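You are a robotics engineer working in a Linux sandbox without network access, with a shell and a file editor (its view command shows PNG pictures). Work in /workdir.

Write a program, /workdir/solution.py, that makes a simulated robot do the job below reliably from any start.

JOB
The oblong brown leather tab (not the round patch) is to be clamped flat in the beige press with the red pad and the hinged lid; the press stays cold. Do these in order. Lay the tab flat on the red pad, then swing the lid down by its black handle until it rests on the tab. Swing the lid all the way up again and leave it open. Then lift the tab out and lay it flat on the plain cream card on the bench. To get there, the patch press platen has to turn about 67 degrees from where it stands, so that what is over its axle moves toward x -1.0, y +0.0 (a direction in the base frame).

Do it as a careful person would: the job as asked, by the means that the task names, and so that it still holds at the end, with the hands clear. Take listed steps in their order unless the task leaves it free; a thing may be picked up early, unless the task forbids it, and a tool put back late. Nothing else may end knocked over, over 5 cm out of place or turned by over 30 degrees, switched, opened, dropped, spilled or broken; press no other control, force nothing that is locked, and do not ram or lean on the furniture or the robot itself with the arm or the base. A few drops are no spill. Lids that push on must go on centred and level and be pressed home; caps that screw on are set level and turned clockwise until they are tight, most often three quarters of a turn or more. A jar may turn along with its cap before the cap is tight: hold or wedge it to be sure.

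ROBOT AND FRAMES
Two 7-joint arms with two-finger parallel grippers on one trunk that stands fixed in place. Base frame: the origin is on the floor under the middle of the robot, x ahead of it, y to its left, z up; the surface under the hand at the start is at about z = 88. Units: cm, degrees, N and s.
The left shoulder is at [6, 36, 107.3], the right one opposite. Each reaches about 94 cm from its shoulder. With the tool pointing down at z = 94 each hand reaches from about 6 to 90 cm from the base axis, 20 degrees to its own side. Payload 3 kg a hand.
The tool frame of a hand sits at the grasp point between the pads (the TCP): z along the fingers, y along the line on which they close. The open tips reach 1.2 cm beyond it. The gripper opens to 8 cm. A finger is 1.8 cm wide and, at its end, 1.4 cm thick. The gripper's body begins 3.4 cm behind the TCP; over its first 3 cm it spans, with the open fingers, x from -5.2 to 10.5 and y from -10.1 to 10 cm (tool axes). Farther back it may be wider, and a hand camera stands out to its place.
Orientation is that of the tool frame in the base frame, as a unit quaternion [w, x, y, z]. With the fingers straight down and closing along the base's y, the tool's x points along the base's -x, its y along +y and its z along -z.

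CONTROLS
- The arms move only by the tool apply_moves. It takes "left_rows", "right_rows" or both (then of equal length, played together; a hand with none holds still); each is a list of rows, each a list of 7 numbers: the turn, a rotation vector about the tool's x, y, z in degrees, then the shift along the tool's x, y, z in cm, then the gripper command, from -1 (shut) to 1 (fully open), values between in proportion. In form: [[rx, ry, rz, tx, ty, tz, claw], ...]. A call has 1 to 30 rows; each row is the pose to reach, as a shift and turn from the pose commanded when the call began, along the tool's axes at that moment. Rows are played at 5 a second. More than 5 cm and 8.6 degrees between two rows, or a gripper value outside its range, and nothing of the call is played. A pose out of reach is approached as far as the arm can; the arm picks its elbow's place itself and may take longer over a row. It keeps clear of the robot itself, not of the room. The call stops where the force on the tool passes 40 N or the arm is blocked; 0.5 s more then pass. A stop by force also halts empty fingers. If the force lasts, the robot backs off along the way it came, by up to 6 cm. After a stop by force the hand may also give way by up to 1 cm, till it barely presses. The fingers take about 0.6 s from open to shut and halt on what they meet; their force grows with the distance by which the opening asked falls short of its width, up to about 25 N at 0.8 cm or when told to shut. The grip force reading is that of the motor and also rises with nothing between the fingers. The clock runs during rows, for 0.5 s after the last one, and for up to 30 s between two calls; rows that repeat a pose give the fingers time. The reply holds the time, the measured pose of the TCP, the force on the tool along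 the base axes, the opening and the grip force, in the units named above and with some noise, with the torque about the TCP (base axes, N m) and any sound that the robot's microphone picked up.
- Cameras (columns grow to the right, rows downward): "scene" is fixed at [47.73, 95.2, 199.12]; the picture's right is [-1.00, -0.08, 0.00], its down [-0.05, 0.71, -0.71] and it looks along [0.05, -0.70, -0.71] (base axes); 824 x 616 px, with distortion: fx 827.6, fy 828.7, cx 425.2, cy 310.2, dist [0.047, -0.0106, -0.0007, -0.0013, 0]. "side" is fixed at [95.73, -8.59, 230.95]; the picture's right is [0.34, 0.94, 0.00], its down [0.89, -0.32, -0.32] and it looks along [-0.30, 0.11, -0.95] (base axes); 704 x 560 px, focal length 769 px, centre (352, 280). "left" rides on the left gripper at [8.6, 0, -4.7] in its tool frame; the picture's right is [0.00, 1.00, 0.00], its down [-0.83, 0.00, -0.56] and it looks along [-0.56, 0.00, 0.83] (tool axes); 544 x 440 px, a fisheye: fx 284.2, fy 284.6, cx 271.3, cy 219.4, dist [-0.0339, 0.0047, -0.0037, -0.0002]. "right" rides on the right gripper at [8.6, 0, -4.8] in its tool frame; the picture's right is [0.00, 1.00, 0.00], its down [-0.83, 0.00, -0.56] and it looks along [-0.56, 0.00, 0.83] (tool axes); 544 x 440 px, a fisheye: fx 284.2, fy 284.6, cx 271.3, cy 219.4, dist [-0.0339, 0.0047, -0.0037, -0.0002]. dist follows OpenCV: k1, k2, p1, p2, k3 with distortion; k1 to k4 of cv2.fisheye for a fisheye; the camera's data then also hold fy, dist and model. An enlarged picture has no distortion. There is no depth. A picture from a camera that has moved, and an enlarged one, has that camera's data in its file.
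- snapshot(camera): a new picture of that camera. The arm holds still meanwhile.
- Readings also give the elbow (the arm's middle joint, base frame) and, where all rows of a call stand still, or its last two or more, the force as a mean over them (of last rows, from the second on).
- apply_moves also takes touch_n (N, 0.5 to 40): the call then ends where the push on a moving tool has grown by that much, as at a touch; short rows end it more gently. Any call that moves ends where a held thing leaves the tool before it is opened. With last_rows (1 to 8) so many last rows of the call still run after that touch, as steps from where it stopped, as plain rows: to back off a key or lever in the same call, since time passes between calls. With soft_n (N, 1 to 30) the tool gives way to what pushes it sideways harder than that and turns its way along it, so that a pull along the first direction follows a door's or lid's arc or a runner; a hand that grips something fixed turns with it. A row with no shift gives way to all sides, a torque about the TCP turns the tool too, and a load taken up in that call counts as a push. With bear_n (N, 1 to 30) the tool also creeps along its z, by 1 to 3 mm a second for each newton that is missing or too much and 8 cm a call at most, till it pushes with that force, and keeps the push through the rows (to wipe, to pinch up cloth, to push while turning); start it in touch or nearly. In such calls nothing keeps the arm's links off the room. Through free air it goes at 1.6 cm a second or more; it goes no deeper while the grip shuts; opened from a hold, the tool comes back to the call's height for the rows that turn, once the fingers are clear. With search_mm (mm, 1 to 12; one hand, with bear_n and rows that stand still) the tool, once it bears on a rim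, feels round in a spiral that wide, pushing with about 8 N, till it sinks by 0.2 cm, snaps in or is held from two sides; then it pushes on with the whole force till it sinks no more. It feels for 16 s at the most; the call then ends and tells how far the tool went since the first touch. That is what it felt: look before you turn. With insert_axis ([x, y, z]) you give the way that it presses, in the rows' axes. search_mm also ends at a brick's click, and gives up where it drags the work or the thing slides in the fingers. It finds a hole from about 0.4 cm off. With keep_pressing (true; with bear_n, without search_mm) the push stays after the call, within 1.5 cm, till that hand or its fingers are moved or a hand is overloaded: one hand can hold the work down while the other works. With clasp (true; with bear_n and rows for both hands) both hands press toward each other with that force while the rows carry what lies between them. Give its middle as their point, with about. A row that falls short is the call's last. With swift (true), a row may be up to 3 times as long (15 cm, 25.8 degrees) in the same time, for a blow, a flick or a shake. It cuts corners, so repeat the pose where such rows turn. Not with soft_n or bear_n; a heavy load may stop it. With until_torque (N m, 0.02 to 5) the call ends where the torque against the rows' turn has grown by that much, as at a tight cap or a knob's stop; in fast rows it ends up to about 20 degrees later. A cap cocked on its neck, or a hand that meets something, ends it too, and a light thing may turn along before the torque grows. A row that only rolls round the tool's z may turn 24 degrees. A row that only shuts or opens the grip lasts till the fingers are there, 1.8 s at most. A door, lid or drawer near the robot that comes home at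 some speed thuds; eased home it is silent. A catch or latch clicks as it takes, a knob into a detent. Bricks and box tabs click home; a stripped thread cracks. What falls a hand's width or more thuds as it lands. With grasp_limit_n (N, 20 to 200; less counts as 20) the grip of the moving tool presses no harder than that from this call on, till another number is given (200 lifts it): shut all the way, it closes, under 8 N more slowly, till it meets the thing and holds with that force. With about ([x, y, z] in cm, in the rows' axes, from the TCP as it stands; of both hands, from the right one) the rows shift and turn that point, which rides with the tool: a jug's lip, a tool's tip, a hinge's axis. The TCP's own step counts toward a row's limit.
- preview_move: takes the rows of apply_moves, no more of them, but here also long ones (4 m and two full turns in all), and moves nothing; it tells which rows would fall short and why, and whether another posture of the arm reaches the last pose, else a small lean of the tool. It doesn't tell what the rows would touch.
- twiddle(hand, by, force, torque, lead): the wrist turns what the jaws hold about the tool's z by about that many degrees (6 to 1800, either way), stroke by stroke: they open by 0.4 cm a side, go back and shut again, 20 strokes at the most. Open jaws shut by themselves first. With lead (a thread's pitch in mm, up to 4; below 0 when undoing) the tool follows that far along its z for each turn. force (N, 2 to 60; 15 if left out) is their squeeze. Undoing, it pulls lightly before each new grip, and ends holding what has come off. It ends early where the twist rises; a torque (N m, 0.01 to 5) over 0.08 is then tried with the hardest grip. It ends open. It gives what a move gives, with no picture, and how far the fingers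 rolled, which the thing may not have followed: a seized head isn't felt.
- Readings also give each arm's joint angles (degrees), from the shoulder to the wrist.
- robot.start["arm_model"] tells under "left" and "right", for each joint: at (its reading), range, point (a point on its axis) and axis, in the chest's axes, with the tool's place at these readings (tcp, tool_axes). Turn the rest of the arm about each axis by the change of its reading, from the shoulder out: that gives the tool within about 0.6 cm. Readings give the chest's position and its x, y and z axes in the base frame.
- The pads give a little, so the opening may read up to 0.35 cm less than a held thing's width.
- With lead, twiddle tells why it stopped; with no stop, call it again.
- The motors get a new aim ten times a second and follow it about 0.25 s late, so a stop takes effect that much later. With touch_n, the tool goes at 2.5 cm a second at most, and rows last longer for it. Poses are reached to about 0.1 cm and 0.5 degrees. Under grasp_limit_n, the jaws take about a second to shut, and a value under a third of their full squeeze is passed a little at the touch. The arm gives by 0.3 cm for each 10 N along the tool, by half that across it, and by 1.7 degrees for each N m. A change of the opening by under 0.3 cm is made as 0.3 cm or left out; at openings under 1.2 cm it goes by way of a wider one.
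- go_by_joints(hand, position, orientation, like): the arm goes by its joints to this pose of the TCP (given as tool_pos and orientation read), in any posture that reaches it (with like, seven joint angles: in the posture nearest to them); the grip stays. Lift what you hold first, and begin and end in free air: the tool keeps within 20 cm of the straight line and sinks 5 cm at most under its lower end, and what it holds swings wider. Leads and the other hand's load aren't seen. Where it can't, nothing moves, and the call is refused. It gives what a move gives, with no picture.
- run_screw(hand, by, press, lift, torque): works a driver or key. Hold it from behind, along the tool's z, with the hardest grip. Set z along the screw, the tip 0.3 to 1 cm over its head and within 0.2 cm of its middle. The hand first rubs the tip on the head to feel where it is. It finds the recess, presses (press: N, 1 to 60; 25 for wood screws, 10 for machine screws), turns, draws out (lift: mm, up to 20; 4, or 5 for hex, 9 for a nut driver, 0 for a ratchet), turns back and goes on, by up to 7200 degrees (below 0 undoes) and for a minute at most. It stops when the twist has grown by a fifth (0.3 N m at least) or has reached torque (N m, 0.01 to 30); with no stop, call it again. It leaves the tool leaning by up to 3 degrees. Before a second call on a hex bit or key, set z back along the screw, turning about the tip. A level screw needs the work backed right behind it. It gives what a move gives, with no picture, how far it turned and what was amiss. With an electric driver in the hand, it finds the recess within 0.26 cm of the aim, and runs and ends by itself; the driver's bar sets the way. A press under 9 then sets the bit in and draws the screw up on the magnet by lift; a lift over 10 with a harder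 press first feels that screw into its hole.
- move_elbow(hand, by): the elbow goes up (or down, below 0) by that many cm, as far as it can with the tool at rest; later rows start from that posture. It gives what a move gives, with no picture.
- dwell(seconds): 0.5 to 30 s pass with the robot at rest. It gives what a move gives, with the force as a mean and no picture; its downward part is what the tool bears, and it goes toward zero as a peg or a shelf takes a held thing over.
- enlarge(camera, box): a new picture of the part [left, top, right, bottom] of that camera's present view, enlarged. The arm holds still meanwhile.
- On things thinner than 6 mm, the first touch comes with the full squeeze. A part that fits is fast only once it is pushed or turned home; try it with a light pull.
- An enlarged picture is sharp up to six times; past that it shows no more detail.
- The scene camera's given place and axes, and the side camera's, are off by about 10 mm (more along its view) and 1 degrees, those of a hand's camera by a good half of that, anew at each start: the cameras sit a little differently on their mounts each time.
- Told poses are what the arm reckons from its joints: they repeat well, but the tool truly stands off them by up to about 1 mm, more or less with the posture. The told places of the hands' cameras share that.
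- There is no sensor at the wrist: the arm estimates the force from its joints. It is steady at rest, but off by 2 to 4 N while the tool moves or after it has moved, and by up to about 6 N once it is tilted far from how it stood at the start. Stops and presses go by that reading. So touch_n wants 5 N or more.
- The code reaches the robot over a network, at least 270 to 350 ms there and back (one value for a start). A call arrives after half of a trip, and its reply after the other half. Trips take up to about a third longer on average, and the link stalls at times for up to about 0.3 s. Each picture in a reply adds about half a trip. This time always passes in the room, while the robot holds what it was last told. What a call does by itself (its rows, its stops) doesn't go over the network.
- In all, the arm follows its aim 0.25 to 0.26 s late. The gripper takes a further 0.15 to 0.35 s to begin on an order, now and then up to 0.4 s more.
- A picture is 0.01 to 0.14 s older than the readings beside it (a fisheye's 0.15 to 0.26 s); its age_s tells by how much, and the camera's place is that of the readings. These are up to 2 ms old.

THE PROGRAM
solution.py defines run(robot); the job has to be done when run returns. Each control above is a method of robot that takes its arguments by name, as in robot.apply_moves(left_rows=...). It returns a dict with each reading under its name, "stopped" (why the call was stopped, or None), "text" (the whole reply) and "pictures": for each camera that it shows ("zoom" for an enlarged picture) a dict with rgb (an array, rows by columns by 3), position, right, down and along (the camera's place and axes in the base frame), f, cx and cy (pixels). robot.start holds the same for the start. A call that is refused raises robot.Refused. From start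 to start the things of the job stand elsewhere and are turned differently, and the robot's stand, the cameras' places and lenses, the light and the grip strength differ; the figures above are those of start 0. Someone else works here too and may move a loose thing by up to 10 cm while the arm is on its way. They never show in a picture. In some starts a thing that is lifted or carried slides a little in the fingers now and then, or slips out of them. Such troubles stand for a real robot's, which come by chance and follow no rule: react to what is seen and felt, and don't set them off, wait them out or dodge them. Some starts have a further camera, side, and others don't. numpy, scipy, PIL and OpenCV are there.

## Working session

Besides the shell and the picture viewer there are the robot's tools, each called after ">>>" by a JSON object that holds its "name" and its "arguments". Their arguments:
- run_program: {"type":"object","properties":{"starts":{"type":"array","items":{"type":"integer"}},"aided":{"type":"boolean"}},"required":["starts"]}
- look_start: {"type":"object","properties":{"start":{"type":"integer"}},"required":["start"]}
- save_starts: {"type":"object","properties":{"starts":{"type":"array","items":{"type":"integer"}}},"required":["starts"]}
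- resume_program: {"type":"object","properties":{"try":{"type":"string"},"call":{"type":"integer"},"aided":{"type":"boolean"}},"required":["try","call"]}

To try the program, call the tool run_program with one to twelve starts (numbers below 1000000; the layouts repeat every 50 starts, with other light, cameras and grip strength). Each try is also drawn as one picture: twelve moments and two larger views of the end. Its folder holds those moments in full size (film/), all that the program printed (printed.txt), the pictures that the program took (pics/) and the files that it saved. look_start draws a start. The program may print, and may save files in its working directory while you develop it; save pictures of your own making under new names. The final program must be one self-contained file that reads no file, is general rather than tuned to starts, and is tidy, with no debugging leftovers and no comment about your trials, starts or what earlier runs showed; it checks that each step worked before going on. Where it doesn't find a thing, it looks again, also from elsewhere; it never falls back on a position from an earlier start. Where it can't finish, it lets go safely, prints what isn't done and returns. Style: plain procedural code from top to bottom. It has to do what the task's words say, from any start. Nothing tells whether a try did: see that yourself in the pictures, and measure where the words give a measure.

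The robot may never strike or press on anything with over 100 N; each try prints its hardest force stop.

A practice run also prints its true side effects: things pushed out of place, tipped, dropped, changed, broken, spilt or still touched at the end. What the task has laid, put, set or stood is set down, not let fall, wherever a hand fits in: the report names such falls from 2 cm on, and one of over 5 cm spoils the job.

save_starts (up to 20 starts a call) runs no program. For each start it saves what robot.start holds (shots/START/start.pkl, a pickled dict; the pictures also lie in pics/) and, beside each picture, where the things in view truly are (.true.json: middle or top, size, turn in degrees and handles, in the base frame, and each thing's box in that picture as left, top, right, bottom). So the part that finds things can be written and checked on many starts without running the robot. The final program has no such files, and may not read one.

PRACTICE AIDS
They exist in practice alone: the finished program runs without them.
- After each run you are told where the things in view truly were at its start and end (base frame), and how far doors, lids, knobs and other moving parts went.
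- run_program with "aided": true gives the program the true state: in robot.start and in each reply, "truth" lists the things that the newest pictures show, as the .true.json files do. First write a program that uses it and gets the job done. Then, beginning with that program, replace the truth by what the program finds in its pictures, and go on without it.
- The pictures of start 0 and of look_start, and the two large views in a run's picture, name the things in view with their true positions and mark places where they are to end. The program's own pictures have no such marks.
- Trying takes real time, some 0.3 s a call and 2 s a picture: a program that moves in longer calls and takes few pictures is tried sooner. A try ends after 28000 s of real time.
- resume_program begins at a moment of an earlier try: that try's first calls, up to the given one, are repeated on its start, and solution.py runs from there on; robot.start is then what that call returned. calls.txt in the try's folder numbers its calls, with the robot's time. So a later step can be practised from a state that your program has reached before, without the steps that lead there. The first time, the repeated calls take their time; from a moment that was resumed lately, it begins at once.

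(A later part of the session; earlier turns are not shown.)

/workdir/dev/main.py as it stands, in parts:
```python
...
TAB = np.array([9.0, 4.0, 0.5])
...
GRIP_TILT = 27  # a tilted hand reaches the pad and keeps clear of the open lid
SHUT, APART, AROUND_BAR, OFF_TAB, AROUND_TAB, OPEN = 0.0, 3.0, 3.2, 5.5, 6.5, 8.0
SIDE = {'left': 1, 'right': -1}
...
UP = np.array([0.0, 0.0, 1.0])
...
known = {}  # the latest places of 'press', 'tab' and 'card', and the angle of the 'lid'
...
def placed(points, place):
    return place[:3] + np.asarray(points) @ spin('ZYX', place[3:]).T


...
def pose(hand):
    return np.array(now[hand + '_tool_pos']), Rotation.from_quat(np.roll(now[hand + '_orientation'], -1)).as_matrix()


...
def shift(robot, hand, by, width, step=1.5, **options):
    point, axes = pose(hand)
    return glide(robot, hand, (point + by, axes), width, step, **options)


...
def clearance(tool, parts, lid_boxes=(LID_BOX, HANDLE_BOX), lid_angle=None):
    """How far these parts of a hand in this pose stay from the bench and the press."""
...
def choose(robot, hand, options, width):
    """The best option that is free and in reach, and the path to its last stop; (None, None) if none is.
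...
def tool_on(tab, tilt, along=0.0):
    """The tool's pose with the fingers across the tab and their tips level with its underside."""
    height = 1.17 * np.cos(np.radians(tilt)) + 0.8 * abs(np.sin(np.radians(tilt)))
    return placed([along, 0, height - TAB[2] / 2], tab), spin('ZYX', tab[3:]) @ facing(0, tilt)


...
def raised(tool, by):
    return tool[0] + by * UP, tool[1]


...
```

```bash
cd /workdir && sed -n 330,950p dev/main.py
```

```text
    near_press = within(points, known['press'])
    near_lid = within(points, lid_place(known['lid'] if lid_angle is None else lid_angle))
    return min(near_press[:, 2].min() + PAD_HEIGHT, *[gap(near_press, *box) for box in PRESS_BOXES],
               *[gap(near_lid, *box) for box in lid_boxes])


def strain(hand, point, axes):
    """A cost for an arm that is stretched or folded, or a wrist that is turned far; endless out of reach."""
    wrist = point - 20.7 * axes[:, 2] - shoulder(hand)
    along = wrist @ axes[:, 2]
    stretch = np.hypot(along, np.sqrt(wrist @ wrist - along ** 2) - 8.8)
    turn = SIDE[hand] * (angles(hand, point, axes)[0] - azimuth(hand, point))
    if not 20 < stretch < 71.6:
        return np.inf
    return 0.3 * max(stretch - 69, 34 - stretch, 0) + max(turn - 30, -150 - turn, 0) / 15 + abs(turn + 40) / 200


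def route(hand, start, end, parts):
    """A path that goes up and back from the press as little as it must to keep its distance, or None."""
    least = min(2.5, clearance(start, parts), clearance(end, parts)) - 0.25
    best_cost, best = np.inf, None
    for rise, back in sorted(product((0, 2, 5, 10, 18), (0, 6, 14)), key=sum):
        if rise + back > best_cost:
            break
        detour = np.array([-back, 0, rise])
        stops = [start, (start[0] + detour, start[1]), (end[0] + detour, end[1]), end] if rise + back else [start, end]
        legs = list(zip(stops, stops[1:]))
        room = np.array([clearance(tool, parts) for leg in legs for tool in line(hand, *leg, step=1.5)])
        cost = rise + back + 10 * np.maximum(1.3 - room, 0).sum()
        if room.min() > least and cost < best_cost:
            best_cost, best = cost, [tool for leg in legs for tool in line(hand, *leg)]
    return best


def in_reach(robot, hand, path, width):
    some = [path[k] for k in np.unique(np.linspace(0, len(path) - 1, 30).round().astype(int))]
    return 'every row is in reach' in robot.preview_move(**{hand + '_rows': rows_for(hand, some, width)})['text']


def choose(robot, hand, options, width):
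    """The best option that is free and in reach, and the path to its last stop; (None, None) if none is.

    An option has a 'cost', the 'stops' to go by, the 'work' pose that follows them and perhaps a 'load'.
    """
    parts, tips = hand_points(width), fingertips(width)
    rated = []
    for option in options:
        cost = option['cost'] + max(strain(hand, *stop) for stop in [*option['stops'], option['work']])
        if np.isfinite(cost):
            room = min(clearance(option['stops'][-1], parts), clearance(option['work'], parts))
            if room > 0.5:
                rated.append((cost + 4 * max(1.1 - room, 0), option))
    for _, option in sorted(rated, key=lambda item: item[0])[:25]:
        stops = [pose(hand), *option['stops']]
        legs = [route(hand, start, end, np.vstack([parts, tips, *option.get('load', [])]))
                for start, end in zip(stops, stops[1:])]
        if all(legs) and in_reach(robot, hand, sum(legs, []) + [option['work']], width):
            return option, sum(legs, [])
    return None, None


def go_to(robot, hand, poses, width=OPEN):
    """Takes the empty hand to the easiest of these (cost, pose) pairs; False if it didn't get there."""
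    option, path = choose(robot, hand, [dict(cost=c, stops=[p], work=p) for c, p in poses], width)
    return option is not None and play(robot, hand, path, width)


def rest_pose(hand):
    return np.array([45, 42 * SIDE[hand], BENCH_Z + 44]), facing(0)


def withdraw(robot, hand):
    if not go_to(robot, hand, [(0, rest_pose(hand))]):
        shift(robot, hand, -8 * pose(hand)[1][:, 2], now[hand + '_grip_width'])
        glide(robot, hand, rest_pose(hand), OPEN)


# Finding things

def spot_press(robot):
    """Finds the pad roughly, in the start pictures or else from other spots over the bench."""
    pics = [prepare(robot.start['pictures'][hand], hand) for hand in SIDE]
    for hand, x, y in (('left', 50, 15), ('right', 50, -15), ('left', 40, 40), ('right', 40, -40), (None, 0, 0)):
        score, place = max((search([pic], like_pad, PAD, np.array([75, 0, BENCH_Z + PAD_HEIGHT]), (25, 45),
                                   range(-20, 21, 4)) for pic in pics), key=lambda item: item[0])
        if score > 0.45:
            return place
        if hand:
            glide(robot, hand, (np.array([x, y, BENCH_Z + 44]), facing(0)), OPEN)
            pics = [snap(robot, hand)]
    raise RuntimeError('the press was not found')


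def measure_press(robot):
    """Fits the pad and both cameras' mounts to views from several sides, and notes the colours."""
    mount.update(left=np.zeros(6), right=np.zeros(6))
    known.update(press=spot_press(robot), lid=LID_UP)
    views = [((-19, 2, 24), 45, 5, 22), ((-16, 4, 22), -10, 12, 0), ((-21, 6, 13), -15, 33, 0),
             ((-16, 14, 22), -70, 8, 15)]
    for back in (0, 3, 6):
        pics = [prepare(robot.start['pictures'][hand], hand) for hand in SIDE]
        for hand, other in (('right', 'left'), ('left', 'right')):
            withdraw(robot, other)
            for (x, y, z), heading, tilt, pitch in views:
                view = by_press(x - back, y * SIDE[hand], z, pitch=-pitch)
                if go_to(robot, hand, [(0, (view[:3], spin('ZYX', view[3:]) @ facing(heading * SIDE[hand], tilt)))]):
                    pics.append(snap(robot, hand))
        met, pad = fit(pics, slab(PAD, 0.3) - PAD[2] / 2 * UP, like_pad, known['press'], [3, 3, 0.3, 5, FIXED, FIXED],
                       (2.5, 1.5, 0.8, 0.5, 0.3), tuple(SIDE))
        good = {hand: [pic for pic, share in zip(pics, met) if pic['hand'] == hand and share > 0.7] for hand in SIDE}
        if all(len(good[hand]) >= 4 for hand in SIDE):
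            break
    else:
        raise RuntimeError('the press could not be measured')
    known['press'] = pad
    for name, low, high in (('beige', (-13.5, -9, -0.7), (-9.5, 9, -0.7)), ('red', (-7, -8, 0), (7, 8, 0)),
                            ('wood', (-30, -20, -PAD_HEIGHT), (-17, 20, -PAD_HEIGHT))):
        patch = placed(lattice(low, high, 0.7), pad)[None]
        tones[name] = np.nanmedian([chroma(shades_at(pic, patch)) for pic in good['left']], (0, 1, 2))


def bench_z():
    return known['press'][2] - PAD_HEIGHT


def looks(name):
    """Size, corners and colour measure of the tab or the card."""
    return (TAB, slab(TAB, 1.0), like_tab) if name == 'tab' else (CARD, slab(CARD, 0.05), like_card)


def spot(pics, name, middle, span):
    """The rough place of the tab or the card, or None. The tab may also lie on the press or lean on it."""
    size, _, likeness = looks(name)
    heights = (0.4, 2.7, 5.2) if name == 'tab' else (0.05,)
    score, place = max((search(pics, likeness, size, np.r_[middle[:2], bench_z() + z], span, range(0, 180, 6))
                        for z in heights), key=lambda item: item[0])
    return place if score > 0.33 else None


def shows_card(pic, place):
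    """True if a cream margin of the card is seen there, as it is even with the tab on the card."""
    strips = [[[x, y, 0] for x in np.linspace(-4, 4, 17)] for y in (-2.6, 2.6, -3.6, 3.6)]
    margins, beyond = np.split(shades_at(pic, placed(strips, place)), 2)
    cream = np.linalg.norm(chroma(margins) - tones['beige'], axis=-1) < 0.1
    bright = margins[..., 2] > beyond[..., 2] + 0.15
    return (cream & bright).mean(1).max() > 0.85 and gap(within(place[:3], known['press']), *PRESS_BOXES[0]) > 2


def refine(pics, name, place):
    """The exact place of a thing whose height and slope are known, or None if it isn't seen there."""
    _, body, likeness = looks(name)
    met, place = fit(pics, body, likeness, place, [2, 2, FIXED, 10, FIXED, FIXED])
    return place if met.min() > 0.5 and (name == 'tab' or any(shows_card(pic, place) for pic in pics)) else None


def measure(pics, name, place):
    """The exact place of the tab or the card from two views, or None."""
    if name == 'tab':
        met, place = fit(pics, *looks(name)[1:], place, [2, 2, 2, 10, 25, 10], (1.5, 1.2, 0.8, 0.5, 0.3))
        x, y, z = within(place[:3], known['press'])
        if z < 1 - PAD_HEIGHT:
            place = np.r_[place[:2], bench_z() + TAB[2] / 2, place[3], 0, 0]
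        elif max(abs(x), abs(y)) < 7.5 and abs(z) < 1:
            place = np.r_[place[:2], known['press'][2] + TAB[2] / 2, place[3], 0, 0]
        else:
            return place if met.min() > 0.6 else None
    return refine(pics, name, place)


def views_of(target, distance):
    """(cost, pose) pairs from which the left camera sees a point; steep views are free of glare."""
    poses = []
    for turn, slant, farther in product(range(-135, 31, 15), (18, 28, 38, 48), (0, 6)):
        heading = azimuth('left', target) + turn
        camera = target + (distance + farther) * spin('ZY', [heading, -slant])[:, 2]
        axes = facing(heading, slant - 20)
        poses.append((slant / 20 + farther / 8, (camera - axes @ CAMERA, axes)))
    return poses


def look_closely(robot, name, near, distance):
    """Measures the tab or the card from two sides; None if it isn't near that point."""
    pics, parts = [], hand_points(OPEN)
    for _ in range(2):
        poses = [(cost + np.linalg.norm(point - pose('left')[0]) / 60, (point, axes))
                 for cost, (point, axes) in views_of(near, distance)
                 if all(np.linalg.norm(point + axes @ CAMERA - pic['position']) > 9 for pic in pics)]
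        if not go_to(robot, 'left', [p for p in poses if clearance(p[1], parts) > 3]):
            return None
        pics.append(snap(robot, 'left'))
    place = spot(pics, name, near, (13, 13))
    return None if place is None else measure(pics, name, place)


def leads(robot, name):
    """Points where the thing may be: where it was last, then what pictures of the whole bench suggest."""
    middle, span = by_press(-25, 20, 0), (22, 45)
    if name in known:
        yield known[name][:3]
    elif (place := spot([prepare(robot.start['pictures']['left'], 'left')], name, middle, span)) is not None:
        yield place[:3]
    for x, y in product((-22, -30), (5, 30, -15, 55)):
        if go_to(robot, 'left', views_of(by_press(x, y, -PAD_HEIGHT)[:3], 45)):
            if (place := spot([snap(robot, 'left')], name, middle, span)) is not None:
                yield place[:3]
    if name == 'tab':
        yield known['press'][:3]


def locate(robot, name):
    for count, near in enumerate(leads(robot, name)):
        place = look_closely(robot, name, near, 22 + 5 * (count % 2))
        if place is not None:
            known[name] = place
            return place
    raise RuntimeError(f'the {name} was not found')


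# The tab

def tool_on(tab, tilt, along=0.0):
    """The tool's pose with the fingers across the tab and their tips level with its underside."""
    height = 1.17 * np.cos(np.radians(tilt)) + 0.8 * abs(np.sin(np.radians(tilt)))
    return placed([along, 0, height - TAB[2] / 2], tab), spin('ZYX', tab[3:]) @ facing(0, tilt)


def both_ways(place):
    return place, place * [1, 1, 1, 1, -1, -1] + [0, 0, 0, 180, 0, 0]


def raised(tool, by):
    return tool[0] + by * UP, tool[1]


def touch_down(robot, hand, tool, width, tolerance):
    """Lowers the hand softly onto the pose; False if it keeps meeting something higher up."""
    if not glide(robot, hand, raised(tool, 0.9), width, step=1.5):
        return False
    for _ in range(3):
        robot.dwell(seconds=0.5)
        glide(robot, hand, raised(tool, -0.3), width, step=0.1, touch_n=5)
        if pose(hand)[0][2] < tool[0][2] + tolerance:
            return True
        shift(robot, hand, 0.3 * UP, width)
    return False


def free_spots(near):
    """(cost, point) pairs for the tab on the open bench, clear of the press and the card."""
    points = [by_press(x, y, TAB[2] / 2 - PAD_HEIGHT)[:3] for x, y in product((-26, -30, -34), range(-6, 40, 3))]
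    spots = [(np.linalg.norm(point - near) / 5 + max(11 - np.linalg.norm(point - known['card'][:3]), 0), point)
             for point in points]
    return sorted(spots, key=lambda item: item[0])


def slide_clear(robot, tab):
    """Draws a tab that can't be gripped to where it can, with the fingertips of either hand on top of it."""
    goal = by_press(-3, 1, 0)[:3] if on_press(tab[:3]) else free_spots(tab[:3])[0][1]
    drag, parts = (goal - tab[:3]) * [1, 1, 0], hand_points(APART)
    options = []
    for turn, tilt, along in product(range(0, 360, 30), (GRIP_TILT, 15, 0), (0, 3, -3)):
        point, axes = work = tool_on(np.r_[placed([along, 0, TAB[2]], tab), tab[3] + turn, 0, 0], tilt)
        if min(clearance((point + share * drag, axes), parts) for share in np.linspace(0, 1, 8)) > 0.5:
            options.append(dict(cost=abs(turn % 180 - 90) / 30 + abs(along), stops=[raised(work, 3)], work=work,
                                width=APART if turn % 180 == 90 and along == 0 else SHUT))
    for hand in SIDE:
        option, path = choose(robot, hand, options, APART)
        if option is not None:
            break
        withdraw(robot, hand)
    else:
        raise RuntimeError('the tab lies out of reach')
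    width = option['width']
    if play(robot, hand, path, width) and touch_down(robot, hand, option['work'], width, 0.4):
        push = dict(bear_n=8, insert_axis=(-UP @ pose(hand)[1]).tolist())
        play(robot, hand, [pose(hand)] * 5, width, **push)
        shift(robot, hand, drag, width, step=0.7, **push)
        known['tab'] = np.r_[tab[:3] + drag, tab[3:]]
    shift(robot, hand, 3 * UP, width)
    if hand == 'right':
        withdraw(robot, hand)


def grips(tab, tried):
    """Ways to take the tab across its width. The 'hold' is the hand's tilt and its shift along the tab."""
    parts, tips = hand_points(AROUND_TAB), fingertips(AROUND_TAB)
    options = []
    for way, tilt, along in product(both_ways(tab), (GRIP_TILT, 20, 10, 0, -10), (0, 1.2, -1.2, 2.4, -2.4)):
        work = tool_on(way, tilt, along)
        hover = work[0] + [-6 * on_press(tab[:3]), 0, 10], work[1]
        camera = within(work[0] + 10 * work[1][:, 0], known['press'])
        among_tools = camera[0] > -18 and camera[2] < -1
        failures = sum(np.linalg.norm(work[0] - point) < 0.7 for point in tried)
        if clearance(raised(work, 1), tips) > 0.5 and clearance(raised(work, 2.5), parts) > 0.3:
            options.append(dict(cost=0.15 * (GRIP_TILT - tilt) + 0.6 * abs(along) + 2 * among_tools + 2 * failures,
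                                stops=[hover], work=work, way=way, hold=(tilt, along)))
    return options


def still_there(robot, tab):
    """The tab's place in a new picture, or None if it isn't where it was."""
    seen = refine([snap(robot, 'left')], 'tab', tab)
    return seen if seen is not None and np.linalg.norm(seen[:3] - tab[:3]) < 1 else None


def close_in(robot, tab, hold, sure):
    """Brings the open hand just over the tab. Gives the pose to grip in, or None if the tab has moved."""
    seen = still_there(robot, tab)
    if seen is None and not sure:
        return None
    tab = tab if seen is None else seen
    work = tool_on(tab, *hold)
    arrived = glide(robot, 'left', raised(work, 2.5), AROUND_TAB, step=2)
    return work if arrived and (sure or still_there(robot, tab) is not None) else None


def pick_up(robot, tab, tried):
    """Takes the tab and gives the hold; else gives None and adds the grip's point to those tried in vain."""
    again = sum(np.linalg.norm(tab[:3] - point) < 3 for point in tried)
    option, path = choose(robot, 'left', grips(tab, tried), AROUND_TAB) if again < 5 else (None, None)
    if option is None:
        slide_clear(robot, tab)
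        tried.clear()
        return None
    tried.append(option['work'][0])
    work = play(robot, 'left', path, AROUND_TAB) and close_in(robot, option['way'], option['hold'], again > 1)
    if not work:
        return None
    if touch_down(robot, 'left', work, AROUND_TAB, 0.4):
        if gap(within(work[0] + fingertips(AROUND_TAB) @ work[1].T, known['card']), -CARD / 2, CARD / 2) < 1.5:
            shift(robot, 'left', 0.2 * UP, AROUND_TAB)  # the jaws must pass over the card
        grip(robot, 'left', SHUT)
        if holds_tab():
            shift(robot, 'left', 1.5 * UP, SHUT)
            tried.clear()
            return option['hold']
        grip(robot, 'left', AROUND_TAB)
    shift(robot, 'left', 2 * UP, AROUND_TAB)
    return None


def carry_options(places, hold, hover):
    """Ways to bring the tab over these (cost, place) pairs.

    It goes on or off the press lengthwise over the middle of the front edge, away from the heat dial.
    """
    options = []
    for cost, place in places:
        work = tool_on(place, *hold)
        stops = [raised(work, hover)]
        if on_press(known['tab'][:3]) != on_press(place[:3]):
            stops.insert(0, tool_on(by_press(-22, 3, 1.8, yaw=-8), *hold))
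        load = within(placed(lattice(-TAB / 2, TAB / 2, 1), place), np.r_[work[0], 0, 0, 0]) @ work[1]
        options.append(dict(cost=cost, stops=stops, work=work, place=place, load=[load]))
    return options


def pad_places():
    return [(1.2 * (-1.5 - x) + abs(yaw + 20) / 100, by_press(x, 0, TAB[2] / 2, yaw))
            for x, yaw in product((-1.5, -2.4, -3.3), range(-50, 1, 5))]


def card_places():
    return [(0, way) for way in both_ways(known['card'] + np.r_[(CARD[2] + TAB[2]) / 2 * UP, 0, 0, 0])]


def bench_places():
    return [(cost, np.r_[point, azimuth('left', point) + turn, 0, 0])
            for (cost, point), turn in product(free_spots(known['tab'][:3])[:4], (20, 0, -30, -60))]


def carry(robot, places, hold, hover):
    """Brings the held tab over the best of the places and gives that option; None if it didn't get there."""
    if not holds_tab():
        return None
    option, path = choose(robot, 'left', carry_options(places, hold, hover), TAB[1])
    if option is None:
        return None
    arrived = play(robot, 'left', path, SHUT) and holds_tab()
    known['tab'] = np.r_[pose('left')[0] - 1.2 * UP, 0, 0, 0]
    return option if arrived else None


def carry_to_card(robot, hold):
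    """Brings the held tab close over the card, which is measured anew on the way; None if that fails."""
    for hover in (7, 15, 7, 7):
        if carry(robot, card_places(), hold, hover) is None:
            break
        pics, before = [snap(robot, 'left')], known['card']
        card = spot(pics, 'card', before, (13, 13))
        card = None if card is None else refine(pics, 'card', card)
        if card is not None:
            known['card'] = card
            if np.linalg.norm(card[:3] - before[:3]) < 1.5:
                return carry(robot, card_places(), hold, 2)
    return None


def put_down(robot, target, hold):
    """Sets the held tab on the 'pad' or the 'card'; False if it slipped or had to be set on the bench."""
    option = carry(robot, pad_places(), hold, 1.5) if target == 'pad' else carry_to_card(robot, hold)
    on_target = option is not None
    if option is None and holds_tab():
        option = carry(robot, bench_places(), hold, 2)
    if option is None and holds_tab():
        raise RuntimeError('there is no way to set the tab down')
    laid = option is not None and touch_down(robot, 'left', option['work'], SHUT, 0.7) and holds_tab()
    if laid:
        known['tab'] = option['place']
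        shift(robot, 'left', 0.15 * UP, SHUT)
    elif holds_tab():
        shift(robot, 'left', -8 * UP, SHUT, step=0.2, touch_n=7)
    width = OFF_TAB if holds_tab() else SHUT
    grip(robot, 'left', width)
    shift(robot, 'left', 3 * UP, width)
    if laid and not on_target:
        locate(robot, 'card')
    return laid and on_target


def lies_on(robot, target, tab):
    if target == 'pad':
        corners = np.abs(within(placed(slab(TAB, 1.0), tab), known['press']))
        x, y, _ = within(tab[:3], known['press'])
        return (corners.max(0) < [PAD[0] / 2, PAD[1] / 2, 0.7]).all() and x < 0.5 and abs(y) < 2.5
    corners = np.abs(within(placed(slab(TAB, 1.0), tab), known['card']))
    inside = (corners.max(0) < [CARD[0] / 2 + 0.7, CARD[1] / 2, 0.8]).all()
    return inside and shows_card(snap(robot, 'left'), known['card'])


def lay_tab(robot, target):
    """Moves the tab onto the 'pad' or the 'card', taking it up again till it is seen to lie well there."""
    laid, tried = False, []
    for _ in range(25):
        tab = locate(robot, 'tab')
        if laid and lies_on(robot, target, tab):
            return
        hold = pick_up(robot, tab, tried)
        laid = hold is not None and put_down(robot, target, hold)
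    raise RuntimeError(f'the tab could not be laid on the {target}')


# The lid

def tool_on_bar(angle, pitch, lean, depth):
    """The tool's pose on the handle. It turns less than the lid does, and the round bar turns in the jaws."""
    down = np.clip((LID_UP - angle) / LID_UP, 0, 1)
    axes = spin('ZYX', [known['press'][3], -pitch + down * (pitch - 25), lean]) @ facing(90)
    return placed(BAR, lid_place(angle)) - (depth - down * (depth - 0.2)) * axes[:, 2], axes


def plan_bar_grip():
    """Pitch, lean and depth with which the right hand reaches the handle of the open lid with the most room."""
    parts = hand_points(AROUND_BAR)
    rated = []
    for style in product(range(20, 46, 2), range(0, 31, 5), (0.4, 0.7)):
        tool = tool_on_bar(LID_UP + 0.5, *style)
        if np.isfinite(cost := strain('right', *tool)):
            room = clearance(tool, parts, [LID_BOX], LID_UP)
            rated.append((0.3 * cost + 3 * max(1.5 - room, 0) + style[1] / 40 + style[2], style))
    if not rated:
        raise RuntimeError('the handle is out of reach')
    return min(rated)[1]


def see_lid(pic):
    """The lid's angle at which the handle is darkest and its bar stands out from both sides, or None."""
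    found = []
    for angle in np.arange(-2, LID_UP + 3, 0.1):
        lid = lid_place(angle)
        middle = placed([[BAR[0], y, BAR[2]] for y in np.linspace(-3, 3, 13)], lid)
        across = np.cross(middle[-1] - middle[0], middle[6] - pic['position'])
        strips = middle + np.array([-1.05, 1.05, -0.75, 0.75])[:, None, None] * across / np.linalg.norm(across)
        posts = placed([[[-17.3, y, z] for z in np.linspace(-0.8, 1.5, 13)] for y in (-5, 5)], lid)
        bright = shades_at(pic, np.vstack([strips, posts])).max(-1)
        if np.isfinite(bright[:4]).all(0).sum() > 5:
            steps = np.nanmean(np.clip(bright[:2] - bright[2:4], -0.5, 0.5), 1)
            found.append((steps.sum() + steps.min() - 1.5 * np.nanmean(bright[2:]), steps.min(), angle))
    _, contrast, angle = max(found, default=(0, 0, 0))
    return angle if contrast > 0.15 else None


def look_at_lid(robot, style):
    """Brings the right hand before the handle and measures the lid's angle."""
    for distance in (7, 10, 14, 7):
        point, axes = tool_on_bar(known['lid'], *style)
        if go_to(robot, 'right', [(0, (point - distance * axes[:, 2], axes))], AROUND_BAR):
            angle = see_lid(snap(robot, 'right'))
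            if angle is not None:
                expected, known['lid'] = known['lid'], float(np.clip(angle, LID_DOWN, LID_UP))
                if abs(angle - expected) < 5:
                    return angle
    raise RuntimeError('the handle was not found')


def angle_in_hand(style):
    """The lid's angle that goes with the right hand's position."""
    return min(np.arange(-4, LID_UP + 5, 0.2),
               key=lambda angle: np.linalg.norm(tool_on_bar(angle, *style)[0] - pose('right')[0]))


def pull_lid(robot, style, goal):
    """Swings the lid by its handle and lets go; True if it was felt to meet its stop."""
    way = 1 if goal == LID_UP else -1
    felt = False
    if glide(robot, 'right', tool_on_bar(known['lid'], *style), AROUND_BAR, step=0.7, touch_n=12):
        grip(robot, 'right', SHUT)
        swing = np.arange(known['lid'], goal - 4 * way, 2.5 * way)[1:]
        if holds_bar() and play(robot, 'right', [tool_on_bar(angle, *style) for angle in swing], SHUT):
            for _ in range(3):
                rest = np.arange(angle_in_hand(style), goal + 4 * way, 0.4 * way)[1:]
                stopped = not play(robot, 'right', [tool_on_bar(angle, *style) for angle in rest], SHUT, touch_n=9)
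                felt = stopped and holds_bar() and way * (goal - angle_in_hand(style)) < 0.6
                if felt or not stopped or not holds_bar():
                    break
        known['lid'] = float(np.clip(angle_in_hand(style), LID_DOWN, LID_UP))
        robot.dwell(seconds=1)
        grip(robot, 'right', AROUND_BAR)
    shift(robot, 'right', -7 * pose('right')[1][:, 2], AROUND_BAR, step=1)
    return felt


def swing_lid(robot, goal):
    """Swings the lid down onto the tab or all the way up, till it is felt and seen to be there."""
    style = plan_bar_grip()
    look_at_lid(robot, style)
    for _ in range(4):
        felt = pull_lid(robot, style, goal)
        angle = look_at_lid(robot, style)
        if angle > LID_UP - 2 if goal == LID_UP else felt and angle < LID_DOWN + 3:
            return
    raise RuntimeError('the lid did not go all the way')


# The job

def let_go(robot):
    """Sets down what is still held and takes the hands away."""
    if holds_tab():
        shift(robot, 'left', -25 * UP, SHUT, step=0.2, touch_n=7)
        grip(robot, 'left', OFF_TAB)
        shift(robot, 'left', 3 * UP, OFF_TAB)
    if holds_bar():
        grip(robot, 'right', AROUND_BAR)
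        shift(robot, 'right', -7 * pose('right')[1][:, 2], AROUND_BAR)
    if 'press' in known:
        withdraw(robot, 'right')
        withdraw(robot, 'left')


def run(robot):
    known.clear()
    now.update(robot.start)
    to_do = ['lay the tab on the pad', 'swing the lid down', 'swing the lid up', 'lay the tab on the card']
    try:
        measure_press(robot)
        locate(robot, 'card')
        lay_tab(robot, 'pad')
        to_do.pop(0)
        withdraw(robot, 'left')
        swing_lid(robot, LID_DOWN)
        to_do.pop(0)
        swing_lid(robot, LID_UP)
        to_do.pop(0)
        withdraw(robot, 'right')
        lay_tab(robot, 'card')
        withdraw(robot, 'left')
        print('The tab was clamped and lies on the card; the press is open.')
    except (RuntimeError, robot.Refused) as trouble:
        print(f'Stopped because {trouble}. Not done: {", ".join(to_do)}.')
        let_go(robot)
```

```bash
cd /workdir && cat runs/021_start359/log.txt | cut -c1-220 | tail -80; cat runs/021_start359/printed.txt | tail; cat dev/t_scan.py; cat dev/harness.py
```

```text
   #91 t142.2 r n16 T [70.02, -4.29, 102.11] e1.32 F [-2.2, 4.0, 2.8] w 1.77 q [11, 22, 17, 105, -25, 30, -47] ommanded pose now lies on the row's line | tab [75.8, -2.9, 93.5] y160.0 t1 lid 2.5 card [59.0, 27.9] y-142.0
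   dwell [70.02, -4.29, 102.12] [-3.2, 5.0, 2.9] tab [75.8, -2.9, 93.5] y160.0 t1 lid 2.5 card [59.0, 27.9] y-142.0
   #93 t146.1 r n2  [70.02, -4.29, 102.12] e0.01 F [-0.8, 1.9, 3.0] w 3.15 q [11, 22, 17, 105, -25, 31, -47]  | tab [75.7, -2.9, 93.5] y160.0 t1 lid 2.9 card [59.0, 27.9] y-142.0
   #94 t148.3 r n7  [67.16, -5.08, 108.42] e0.19 F [-0.2, 0.3, -0.4] w 3.15 q [9, 13, 20, 108, -19, 36, -51]  | tab [75.7, -2.9, 93.5] y160.0 t1 lid 2.9 card [59.0, 27.9] y-142.0
pull_lid 2.6 -> True (0.1s)
choose  -> (array([ 67.1,  -4.9, 108.4]), array([-268.,    5.,  -25.]), '', 1) (0.0s)
   #96 t149.8 r n1  [67.09, -4.92, 108.42] e0.02 F [0.4, 0.2, 0.3] w 3.15 q [9, 13, 20, 108, -19, 36, -50]  | tab [75.7, -2.9, 93.5] y160.0 t1 lid 2.9 card [59.0, 27.9] y-142.0
   #98 snap 17
see_lid  -> 2.7000000000000046 (0.2s)
look_at_lid  -> 2.7000000000000046 (0.2s)
swing_lid 2.6 -> None (0.6s)
plan_bar_grip  -> (28, 5, 0.7) (0.1s)
choose  -> (array([ 67.1,  -4.9, 108.4]), array([-268.,    5.,  -25.]), '', 1) (0.0s)
   #100 t153.2 r n1  [67.09, -4.91, 108.43] e0.05 F [0.2, 0.7, 0.2] w 3.15 q [9, 13, 20, 108, -19, 36, -50]  | tab [75.7, -2.9, 93.5] y160.0 t1 lid 2.9 card [59.0, 27.9] y-142.0
   #102 snap 18
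see_lid  -> 2.7000000000000046 (0.2s)
look_at_lid  -> 2.7000000000000046 (0.2s)
   #103 t158.9 r n11 T [70.05, -4.33, 102.11] e0.03 F [-1.3, 0.7, 1.8] w 3.15 q [11, 23, 17, 104, -24, 32, -48]  | tab [75.7, -2.9, 93.5] y160.0 t1 lid 2.9 card [59.0, 27.9] y-142.0
   #104 t160.5 r n2  [70.07, -4.35, 102.06] e0.06 F [-0.5, 1.1, 1.7] w 1.77 q [11, 23, 17, 104, -24, 31, -47]  | tab [75.7, -2.9, 93.5] y160.0 t1 lid 2.6 card [59.0, 27.9] y-142.0
   #105 t165.9 r n23  [81.19, -4.35, 116.35] e0.46 F [-12.7, -3.3, 1.7] w 1.77 q [13, 37, 18, 61, -21, 57, -59]  | tab [75.7, -2.9, 93.4] y160.0 t0 lid 59.4 card [59.0, 27.9] y-142.0
   #106 t167.1 r n2  [83.14, -4.34, 116.91] e0.26 F [-13.3, -3.0, 3.8] w 1.77 q [14, 43, 17, 52, -21, 60, -61]  | tab [75.7, -2.9, 93.4] y160.0 t0 lid 65.6 card [59.0, 27.9] y-142.0
   #107 t170.8 r n21 T [84.58, -4.36, 117.16] e1.28 F [-10.1, -2.3, -1.2] w 1.77 q [16, 49, 17, 40, -21, 65, -63] ommanded pose now lies on the row's line | tab [75.7, -2.9, 93.4] y160.0 t0 lid 70.0 card [59.0, 27.9] y-1
   dwell [84.58, -4.36, 117.16] [-10.1, -2.2, -1.0] tab [75.7, -2.9, 93.4] y160.0 t0 lid 70.0 card [59.0, 27.9] y-142.0
   #109 t175.1 r n2  [84.58, -4.36, 117.15] e0.01 F [-2.1, 0.8, 0.9] w 3.15 q [16, 49, 17, 40, -21, 64, -63]  | tab [75.7, -2.9, 93.4] y160.0 t0 lid 70.0 card [59.0, 27.9] y-142.0
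   #110 t177.5 r n8  [81.36, -4.94, 123.23] e0.10 F [1.4, 1.5, 1.0] w 3.15 q [15, 40, 18, 47, -20, 67, -62]  | tab [75.7, -2.9, 93.4] y160.0 t0 lid 70.0 card [59.0, 27.9] y-142.0
pull_lid 70.0 -> True (0.2s)
choose  -> (array([ 81.4,  -5. , 123.2]), array([-268.,    4.,  -28.]), '', 1) (0.0s)
   #112 t178.9 r n1  [81.36, -4.95, 123.25] e0.05 F [1.1, 1.7, 1.1] w 3.15 q [15, 40, 18, 47, -20, 67, -62]  | tab [75.7, -2.9, 93.4] y160.0 t0 lid 70.0 card [59.0, 27.9] y-142.0
   #114 snap 19
see_lid  -> 69.90000000000006 (0.2s)
look_at_lid  -> 69.90000000000006 (0.2s)
swing_lid 70.0 -> None (0.7s)
choose  -> (array([ 45., -42., 132.]), array([ 0., -0.,  0.]), '', 17) (0.0s)
   #116 t185.6 r n17  [45.18, -42.18, 132.14] e0.29 F [0.6, 1.3, 1.4] w 8.0 q [-6, -25, -2, 107, -1, 98, -8]  | tab [75.7, -2.9, 93.4] y160.0 t0 lid 70.0 card [59.0, 27.9] y-142.0
choose  -> (array([ 70. ,   0.3, 108. ]), array([-29.,  28.,   0.]), '', 14) (0.1s)
   #118 t190.5 l n14  [69.99, 0.43, 108.13] e0.18 F [0.5, -0.6, 0.2] w 7.96 q [33, 20, -5, 101, 3, 32, -2]  | tab [75.7, -2.9, 93.4] y160.0 t0 lid 70.0 card [59.0, 27.9] y-142.0
   #120 snap 20
choose  -> (array([ 71.8,  -1.9, 114.6]), array([-14.,   8.,   0.]), '', 5) (0.0s)
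   #122 t194.6 l n5  [71.79, -1.85, 114.57] e0.08 F [-0.3, 0.5, 0.3] w 7.96 q [36, 37, -9, 56, 4, 80, 14]  | tab [75.7, -2.9, 93.4] y160.0 t0 lid 70.0 card [59.0, 27.9] y-142.0
   #124 snap 21
search  -> (np.float32(0.4008893), array([ 79.17,  -4.09,  88.41, 162.  ,   0.  ,   0.  ])) (0.1s)
search  -> (np.float32(0.5003377), array([ 77.67,  -3.59,  90.71, 162.  ,   0.  ,   0.  ])) (0.1s)
search  -> (np.float32(0.75395185), array([ 75.92,  -2.84,  93.21, 162.  ,   0.  ,   0.  ])) (0.1s)
fit  -> (array([1., 1.]), array([ 75.75,  -2.91,  93.26, 160.5 ,  -0.81,   0.08])) (0.0s)
fit  -> (array([1., 1.]), array([ 75.64,  -2.86,  93.46, 160.48,  -0.  ,  -0.  ])) (0.0s)
look_closely tab -> [ 75.64  -2.86  93.46 160.48  -0.    -0.  ] (0.6s)
locate tab -> [ 75.64  -2.86  93.46 160.48  -0.    -0.  ] (0.6s)
choose  -> (array([75.6, -2.9, 94.6]), array([-20.,  27.,   0.]), (27, 0), 4) (0.0s)
   #126 t199.4 l n4  [69.72, -2.86, 104.6] e0.08 F [-0.2, -1.7, 0.4] w 6.46 q [41, 25, -10, 98, -3, 32, 15]  | tab [75.7, -2.9, 93.4] y160.0 t0 lid 70.0 card [59.0, 27.9] y-142.0
   #128 snap 22
fit  -> (array([1.]), array([ 75.64,  -2.87,  93.46, 340.21,   0.  ,  -0.  ])) (0.0s)
   #129 t203.0 l n5  [75.66, -2.84, 97.17] e0.06 F [0.1, -0.9, 0.2] w 6.46 q [36, 39, -8, 85, 0, 29, 12]  | tab [80.6, 0.9, 93.4] y157.0 t0 lid 70.0 card [59.0, 27.9] y-142.0
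   #131 snap 23
fit  -> (array([0.19]), array([ 81.94,  -1.28,  93.46, 352.31,   0.  ,  -0.  ])) (0.0s)
close_in  -> False (0.1s)
pick_up  -> None (0.2s)
choose  -> (array([ 70. ,   0.3, 108. ]), array([-29.,  28.,  -0.]), '', 4) (0.0s)
   #133 t207.1 l n4  [69.9, 0.29, 107.87] e0.13 F [0.2, -2.9, 0.6] w 7.96 q [32, 20, -3, 100, 2, 32, -1]  | tab [80.6, 0.9, 93.4] y157.0 t0 lid 70.0 card [59.0, 27.9] y-142.0
   #135 snap 24
choose  -> (array([ 71.8,  -1.9, 114.6]), array([-14.,   8.,   0.]), '', 5) (0.0s)
   #137 t211.1 l n5  [71.75, -1.94, 114.64] e0.07 F [-0.4, -0.3, -1.8] w 7.96 q [34, 37, -6, 55, 1, 80, 15]  | tab [80.6, 0.9, 93.4] y157.0 t0 lid 70.0 card [59.0, 27.9] y-142.0
   #139 snap 25
search  -> (np.float32(0.37701988), array([ 85.64,   0.89,  88.41, 162.  ,   0.  ,   0.  ])) (0.1s)
search  -> (np.float32(0.52919286), array([ 83.39,   0.64,  90.71, 156.  ,   0.  ,   0.  ])) (0.1s)
search  -> (np.float32(0.7424386), array([ 80.89,   0.89,  93.21, 156.  ,   0.  ,   0.  ])) (0.1s)
fit  -> (array([0.99, 0.99]), array([ 80.74,   0.94,  93.29, 157.5 ,  -0.18,   2.09])) (0.0s)
fit  -> (array([1.  , 0.99]), array([ 80.6 ,   0.95,  93.46, 157.4 ,  -0.  ,   0.  ])) (0.0s)
look_closely tab -> [ 80.6    0.95  93.46 157.4   -0.     0.  ] (0.6s)
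locate tab -> [ 80.6    0.95  93.46 157.4   -0.     0.  ] (0.6s)
choose  -> None (0.0s)
choose  -> None (0.0s)
choose  -> (array([ 45.,  42., 132.]), array([ 0., -0.,  0.]), '', 14) (0.0s)
   #141 t217.8 l n14  [45.05, 42.01, 131.96] e0.06 F [0.3, -0.7, 0.1] w 7.96 q [22, -28, -21, 108, -10, 98, 1]  | tab [80.6, 0.9, 93.4] y157.0 t0 lid 70.0 card [59.0, 27.9] y-142.0
choose  -> None (0.0s)
choose  -> (array([ 45., -42., 132.]), array([ 0., -0.,  0.]), '', 1) (0.0s)
   #143 t219.1 r n1  [44.99, -42.04, 132.05] e0.06 F [-0.4, 0.1, 1.2] w 8.0 q [-6, -26, -2, 108, -1, 98, -8]  | tab [80.6, 0.9, 93.4] y157.0 t0 lid 70.0 card [59.0, 27.9] y-142.0
choose  -> (array([ 45., -42., 132.]), array([ 0., -0.,  0.]), '', 1) (0.0s)
   #145 t220.4 r n1  [45.03, -41.94, 132.03] e0.07 F [-0.6, 0.8, 1.3] w 8.0 q [-6, -26, -2, 108, -1, 98, -8]  | tab [80.6, 0.9, 93.4] y157.0 t0 lid 70.0 card [59.0, 27.9] y-142.0
choose  -> (array([ 45.,  42., 132.]), array([ 0., -0.,  0.]), '', 1) (0.0s)
   #147 t221.8 l n1  [44.91, 41.95, 132.0] e0.10 F [-0.9, -0.6, 0.4] w 7.96 q [22, -28, -21, 108, -10, 99, 2]  | tab [80.6, 0.9, 93.4] y157.0 t0 lid 70.0 card [59.0, 27.9] y-142.0
Stopped because the tab lies out of reach. Not done: lay the tab on the card.
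t 221.8 picks 2 pulls 2 slides 0 lost 0 unseen 0
import sys;sys.path.insert(0,'dev')
import numpy as np, main as M
from main import *
from multiprocessing import Pool
class Stop(Exception):pass
def setpose(h,p,a):
    now[h+'_tool_pos']=p;now[h+'_orientation']=np.roll(Rotation.from_matrix(a).as_quat(),1)
M.in_reach=lambda *a:True
M.withdraw=lambda *a:None
def f(a):
    px,py,x,y,z,yaw,pitch=a
    known.update(press=np.array([px,py,93.2,0,0,0.]),lid=70,card=np.array([50,40,88.05,0,0,0.]))
    tab=known['tab']=by_press(x,y,z,yaw,pitch)
    for h in SIDE:setpose(h,*rest_pose(h))
    o,path=choose(None,'left',grips(tab,[]),AROUND_TAB)
    if o:
        setpose('left',*raised(o['work'],1.5))
        for ch,pl,hv in(('G',pad_places(),1.5),('b',bench_places(),2)):
            o2,path=choose(None,'left',carry_options(pl,o['hold'],hv),4.0)
            if o2:
                if z>-2:
                    P=np.vstack([hand_points(4),fingertips(4),*o2['load']]);path=[pose('left')]+path
                    d=min(gap(within(p+P@a.T,known['press']),*PRESS_BOXES[2]) for leg in zip(path,path[1:]) for p,a in line('left',*leg,step=.7))
                    d0=gap(within(path[0][0]+P@path[0][1].T,known['press']),*PRESS_BOXES[2])
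                    if d<min(d0-.1,.5):return 'D'
                return ch
        return '!'
    def pl(robot,hand,*a):raise Stop(hand[0])
    M.play=pl
    try:slide_clear(None,tab)
    except Stop as e:return str(e)
    except RuntimeError:return '#'
if __name__=='__main__':
  with Pool() as P:
    for px,py in((77,2.1),(77,-17.9),(82,-12.9)):
        print(px,py,'  yaw -50, -20, 0, 50; columns y=+7..-7')
        for x,z,pitch in((2,.25,0),(0,.25,0),(-2,.25,0),(-7,.25,0),(-10.5,0,-7),(-12.5,-.25,-7),(-13.6,-.45,0),(-18.5,-2.7,-30),(-20,-4.95,0)):
            print(f'{x:5}',' '.join(''.join(P.map(f,[(px,py,x,y,z,yaw,pitch) for y in(7,4.5,2,0,-2.5,-4.5,-7)])) for yaw in(-50,-20,0,50)))


# ---- development harness ----
import pickle as _pk, time as _tm, traceback as _tb
np.set_printoptions(precision=2, suppress=True, linewidth=220)
_L = []; _S = []; _T = {}; _N = [0]
def _log(*a): _L.append(' '.join(str(x) for x in a))
def _truth():
    t = _T.get('leather tab'); l = _T.get('patch press platen'); c = _T.get('laundry card')
    return (f"tab {t['centre']} y{t['yaw']} t{t['tilt']} " if t else '') + (f"lid {l['now']} " if l else '') + (f"card {c['centre'][:2]} y{c['yaw']}" if c else '')
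class _P:
    def __init__(s, r): s.r = r; s.start = r.start; s.Refused = r.Refused
    def __getattr__(s, n):
        def f(**k):
            o = getattr(s.r, n)(**k); _N[0] += 1
            tr = o.get('truth')
            if tr is not None:
                _T.update({t['name']: t for t in (tr['things'] if isinstance(tr, dict) else tr)})
            if n == 'apply_moves':
                h = 'left' if 'left_rows' in k else 'right'; rows = k[h + '_rows']
                p0, R0 = pose(h); err = np.linalg.norm(p0 + R0 @ rows[-1][3:6] - o[h + '_tool_pos'])
                _log(f"   #{_N[0]} t{o['t']} {h[0]} n{len(rows)}", 'T' if 'touch_n' in k else '', o[h + '_tool_pos'], f'e{err:.2f}', 'F', o[h + '_force'], 'w', o[h + '_grip_width'], 'q', [round(x) for x in o[h + '_joint angles']], (o['stopped'] or '')[-70:][:40], '|', _truth())
            if n == 'dwell' and k['seconds'] > .6: _log('   dwell', o['right_tool_pos'], o['right_force'], _truth())
            if n == 'preview_move' and 'every row is in reach' not in o['text']: _log('   preview:', o['text'][:260].replace('\n', ' '))
            if n == 'snapshot':
                _S.append(dict(tag=_D[-1] if _D else '', cam=k['camera'], pic=o['pictures'][k['camera']], truth=list(_T.values()), known=dict(known), mount=dict(mount), tones=dict(tones))); _log(f'   #{_N[0]} snap', len(_S) - 1)
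            return o
        return f
_D = []
def _wrap(n, show=lambda r: r, args=lambda a: ''):
    g = globals()[n]
    def f(*a, **k):
        _D.append(n); t0 = _tm.process_time()
        try: r = g(*a, **k)
        finally: _D.pop()
        _log(n, args(a), '->', show(r), f'({_tm.process_time() - t0:.1f}s)'); return r
    globals()[n] = f
for _n in ('pick_up', 'plan_bar_grip', 'see_lid', 'slide_clear', 'measure_press', 'look_at_lid', 'shows_card', 'lies_on'): _wrap(_n)
_wrap('touch_down', lambda r: r, lambda a: f"dz {pose(a[1])[0][2] - a[2][0][2]:.2f}")
for _n in ('locate', 'put_down', 'look_closely', 'lay_tab', 'swing_lid'): _wrap(_n, args=lambda a: a[1])
_wrap('close_in', lambda r: r is not None); _wrap('pull_lid', args=lambda a: a[2]); _wrap('fit'); _wrap('search')
_wrap('choose', lambda r: r[0] and (np.round(r[0]['work'][0], 1), np.round(angles('left', *r[0]['work'])), r[0].get('hold', ''), len(r[1])))
_run = run
def run(robot):
    try:
        tr = robot.start.get('truth')
        if tr: _T.update({t['name']: t for t in (tr['things'] if isinstance(tr, dict) else tr)})
        _run(_P(robot))
    except Exception: print(_tb.format_exc()[-900:])
    finally:
        open('log.txt', 'w').write('\n'.join(_L) + '\n'); _pk.dump(_S, open('shots.pkl', 'wb'))
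        print('t', now['t'], 'picks', sum(l.startswith('pick_up') for l in _L), 'pulls', sum(l.startswith('pull_lid') for l in _L), 'slides', sum(l.startswith('slide_clear') for l in _L), 'lost', sum('left the tool' in l or 'thing left' in l for l in _L), 'unseen', sum(l.startswith('look_closely') and 'None' in l for l in _L))
```

```bash
cd /workdir && cp dev/main.py dev/main_v2.py && python3 - <<'E'
s=open('dev/main.py').read()
old=s[s.index("    options = []\n    for turn, tilt, along in product(range(0, 360, 30), (GRIP_TILT, 15, 0), (0, 3, -3)):"):s.index("    for hand in SIDE:\n        option, path = choose(robot, hand, options, APART)")]
new='''    turns = [90, 270, *(known['press'][3] - tab[3] + np.arange(0, 360, 30))]
    options = []
    for turn, tilt, along in product(turns, (31, GRIP_TILT, 15, 0), (0, 2.8, -2.8, 3.7, -3.7)):
        point, axes = work = tool_on(np.r_[placed([along, 0, TAB[2]], tab), tab[3] + turn, 0, 0], tilt)
        if all(clearance((point + share * drag, axes), parts) > 0.5 for share in np.linspace(0, 1, 8)):
            options.append(dict(cost=abs(turn % 180 - 90) / 30 + abs(along), stops=[raised(work, 1.2)], work=work,
                                width=APART if turn % 180 == 90 and along == 0 else SHUT))
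'''
s=s.replace(old,new)
s=s.replace("""    shift(robot, hand, 3 * UP, width)
    if hand == 'right':""","""    shift(robot, hand, -3 * pose(hand)[1][:, 2], width)
    if hand == 'right':""")
open('dev/main.py','w').write(s)
t=open('dev/t_scan.py').read()
t=t.replace("for x,z,pitch in((2,.25,0),(0,.25,0),(-2,.25,0),(-7,.25,0),(-10.5,0,-7),(-12.5,-.25,-7),(-13.6,-.45,0),(-18.5,-2.7,-30),(-20,-4.95,0)):","for x,z,pitch in (((6,.25,0),(5,.25,0),(4,.25,0),(3,.25,0),(2,.25,0)) if len(sys.argv)>1 else ((2,.25,0),(0,.25,0),(-2,.25,0),(-7,.25,0),(-10.5,0,-7),(-12.5,-.25,-7),(-13.6,-.45,0),(-18.5,-2.7,-30),(-20,-4.95,0))):")
open('dev/t_scan.py','w').write(t)
E
nproc; time python3 dev/t_scan.py far
```

```text
2
77 2.1   yaw -50, -20, 0, 50; columns y=+7..-7
    6 ####### ####### ####### #######
    5 ####### lllll## lllll## #######
    4 llllll# lllll## lllll## lll####
    3 llllll# GGGGGGG GGGGGGG llll#rr
    2 GGlllll GGGGGGG GGGGGGG lllllll
77 -17.9   yaw -50, -20, 0, 50; columns y=+7..-7
    6 ####### ####### ####### #######
    5 ####### llrrr## llrrr## #######
    4 lllrrr# llllr## lllrr## lrr####
    3 llllrr# GGGllrr GGllrrr llrr#rr
    2 GGlllrr GGGGlrr GGlllrr lllrrrr
82 -12.9   yaw -50, -20, 0, 50; columns y=+7..-7
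    6 ####### ####### ####### #######
    5 ####### lrrrr## lrrrr## #######
    4 llrrrr# lllrr## lllrr## rrr####
    3 llllrr# GGllrrr Gllrrrr lrrr#rr
    2 GGllrrr GGllrrr Glllrrr llrrrrr
real	1m2.736s
user	1m51.294s
sys	0m0.228s
```

```bash
cd /workdir && sed -i 's/tab\[3\] + np.arange(0, 360, 30))\]/tab[3] + np.arange(0, 360, 10))]/' dev/main.py && grep -n "turns = \[90" dev/main.py && time python3 dev/t_scan.py far
```

```text
589:    turns = [90, 270, *(known['press'][3] - tab[3] + np.arange(0, 360, 10))]
77 2.1   yaw -50, -20, 0, 50; columns y=+7..-7
    6 ####### ####### ####### #######
    5 ####### llllll# llllll# #######
    4 llllll# lllllll llllll# lll####
    3 lllllll GGGGGGG GGGGGGG lllllrr
    2 GGlllll GGGGGGG GGGGGGG lllllll
77 -17.9   yaw -50, -20, 0, 50; columns y=+7..-7
    6 ####### ####### ####### #######
    5 ####### lllrrr# lllrrr# #######
    4 lllrrr# llllrrr lllrrr# lrr####
    3 llllrrr GGGllrr GGllrrr llrrrrr
    2 GGlllrr GGGGlrr GGlllrr lllrrrr
82 -12.9   yaw -50, -20, 0, 50; columns y=+7..-7
    6 ####### ####### ####### #######
    5 ####### llrrrr# llrrrr# #######
    4 llrrrr# lllrrrr lllrrr# rrr####
    3 llllrrr GGllrrr Gllrrrr lrrrrrr
    2 GGllrrr GGllrrr Glllrrr llrrrrr
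real	2m17.037s
user	4m2.172s
sys	0m0.150s
```

```bash
cd /workdir && cat dev/main.py dev/harness.py > solution.py && python3 -c "import ast;ast.parse(open('solution.py').read())"
```

```text
(no output)
```

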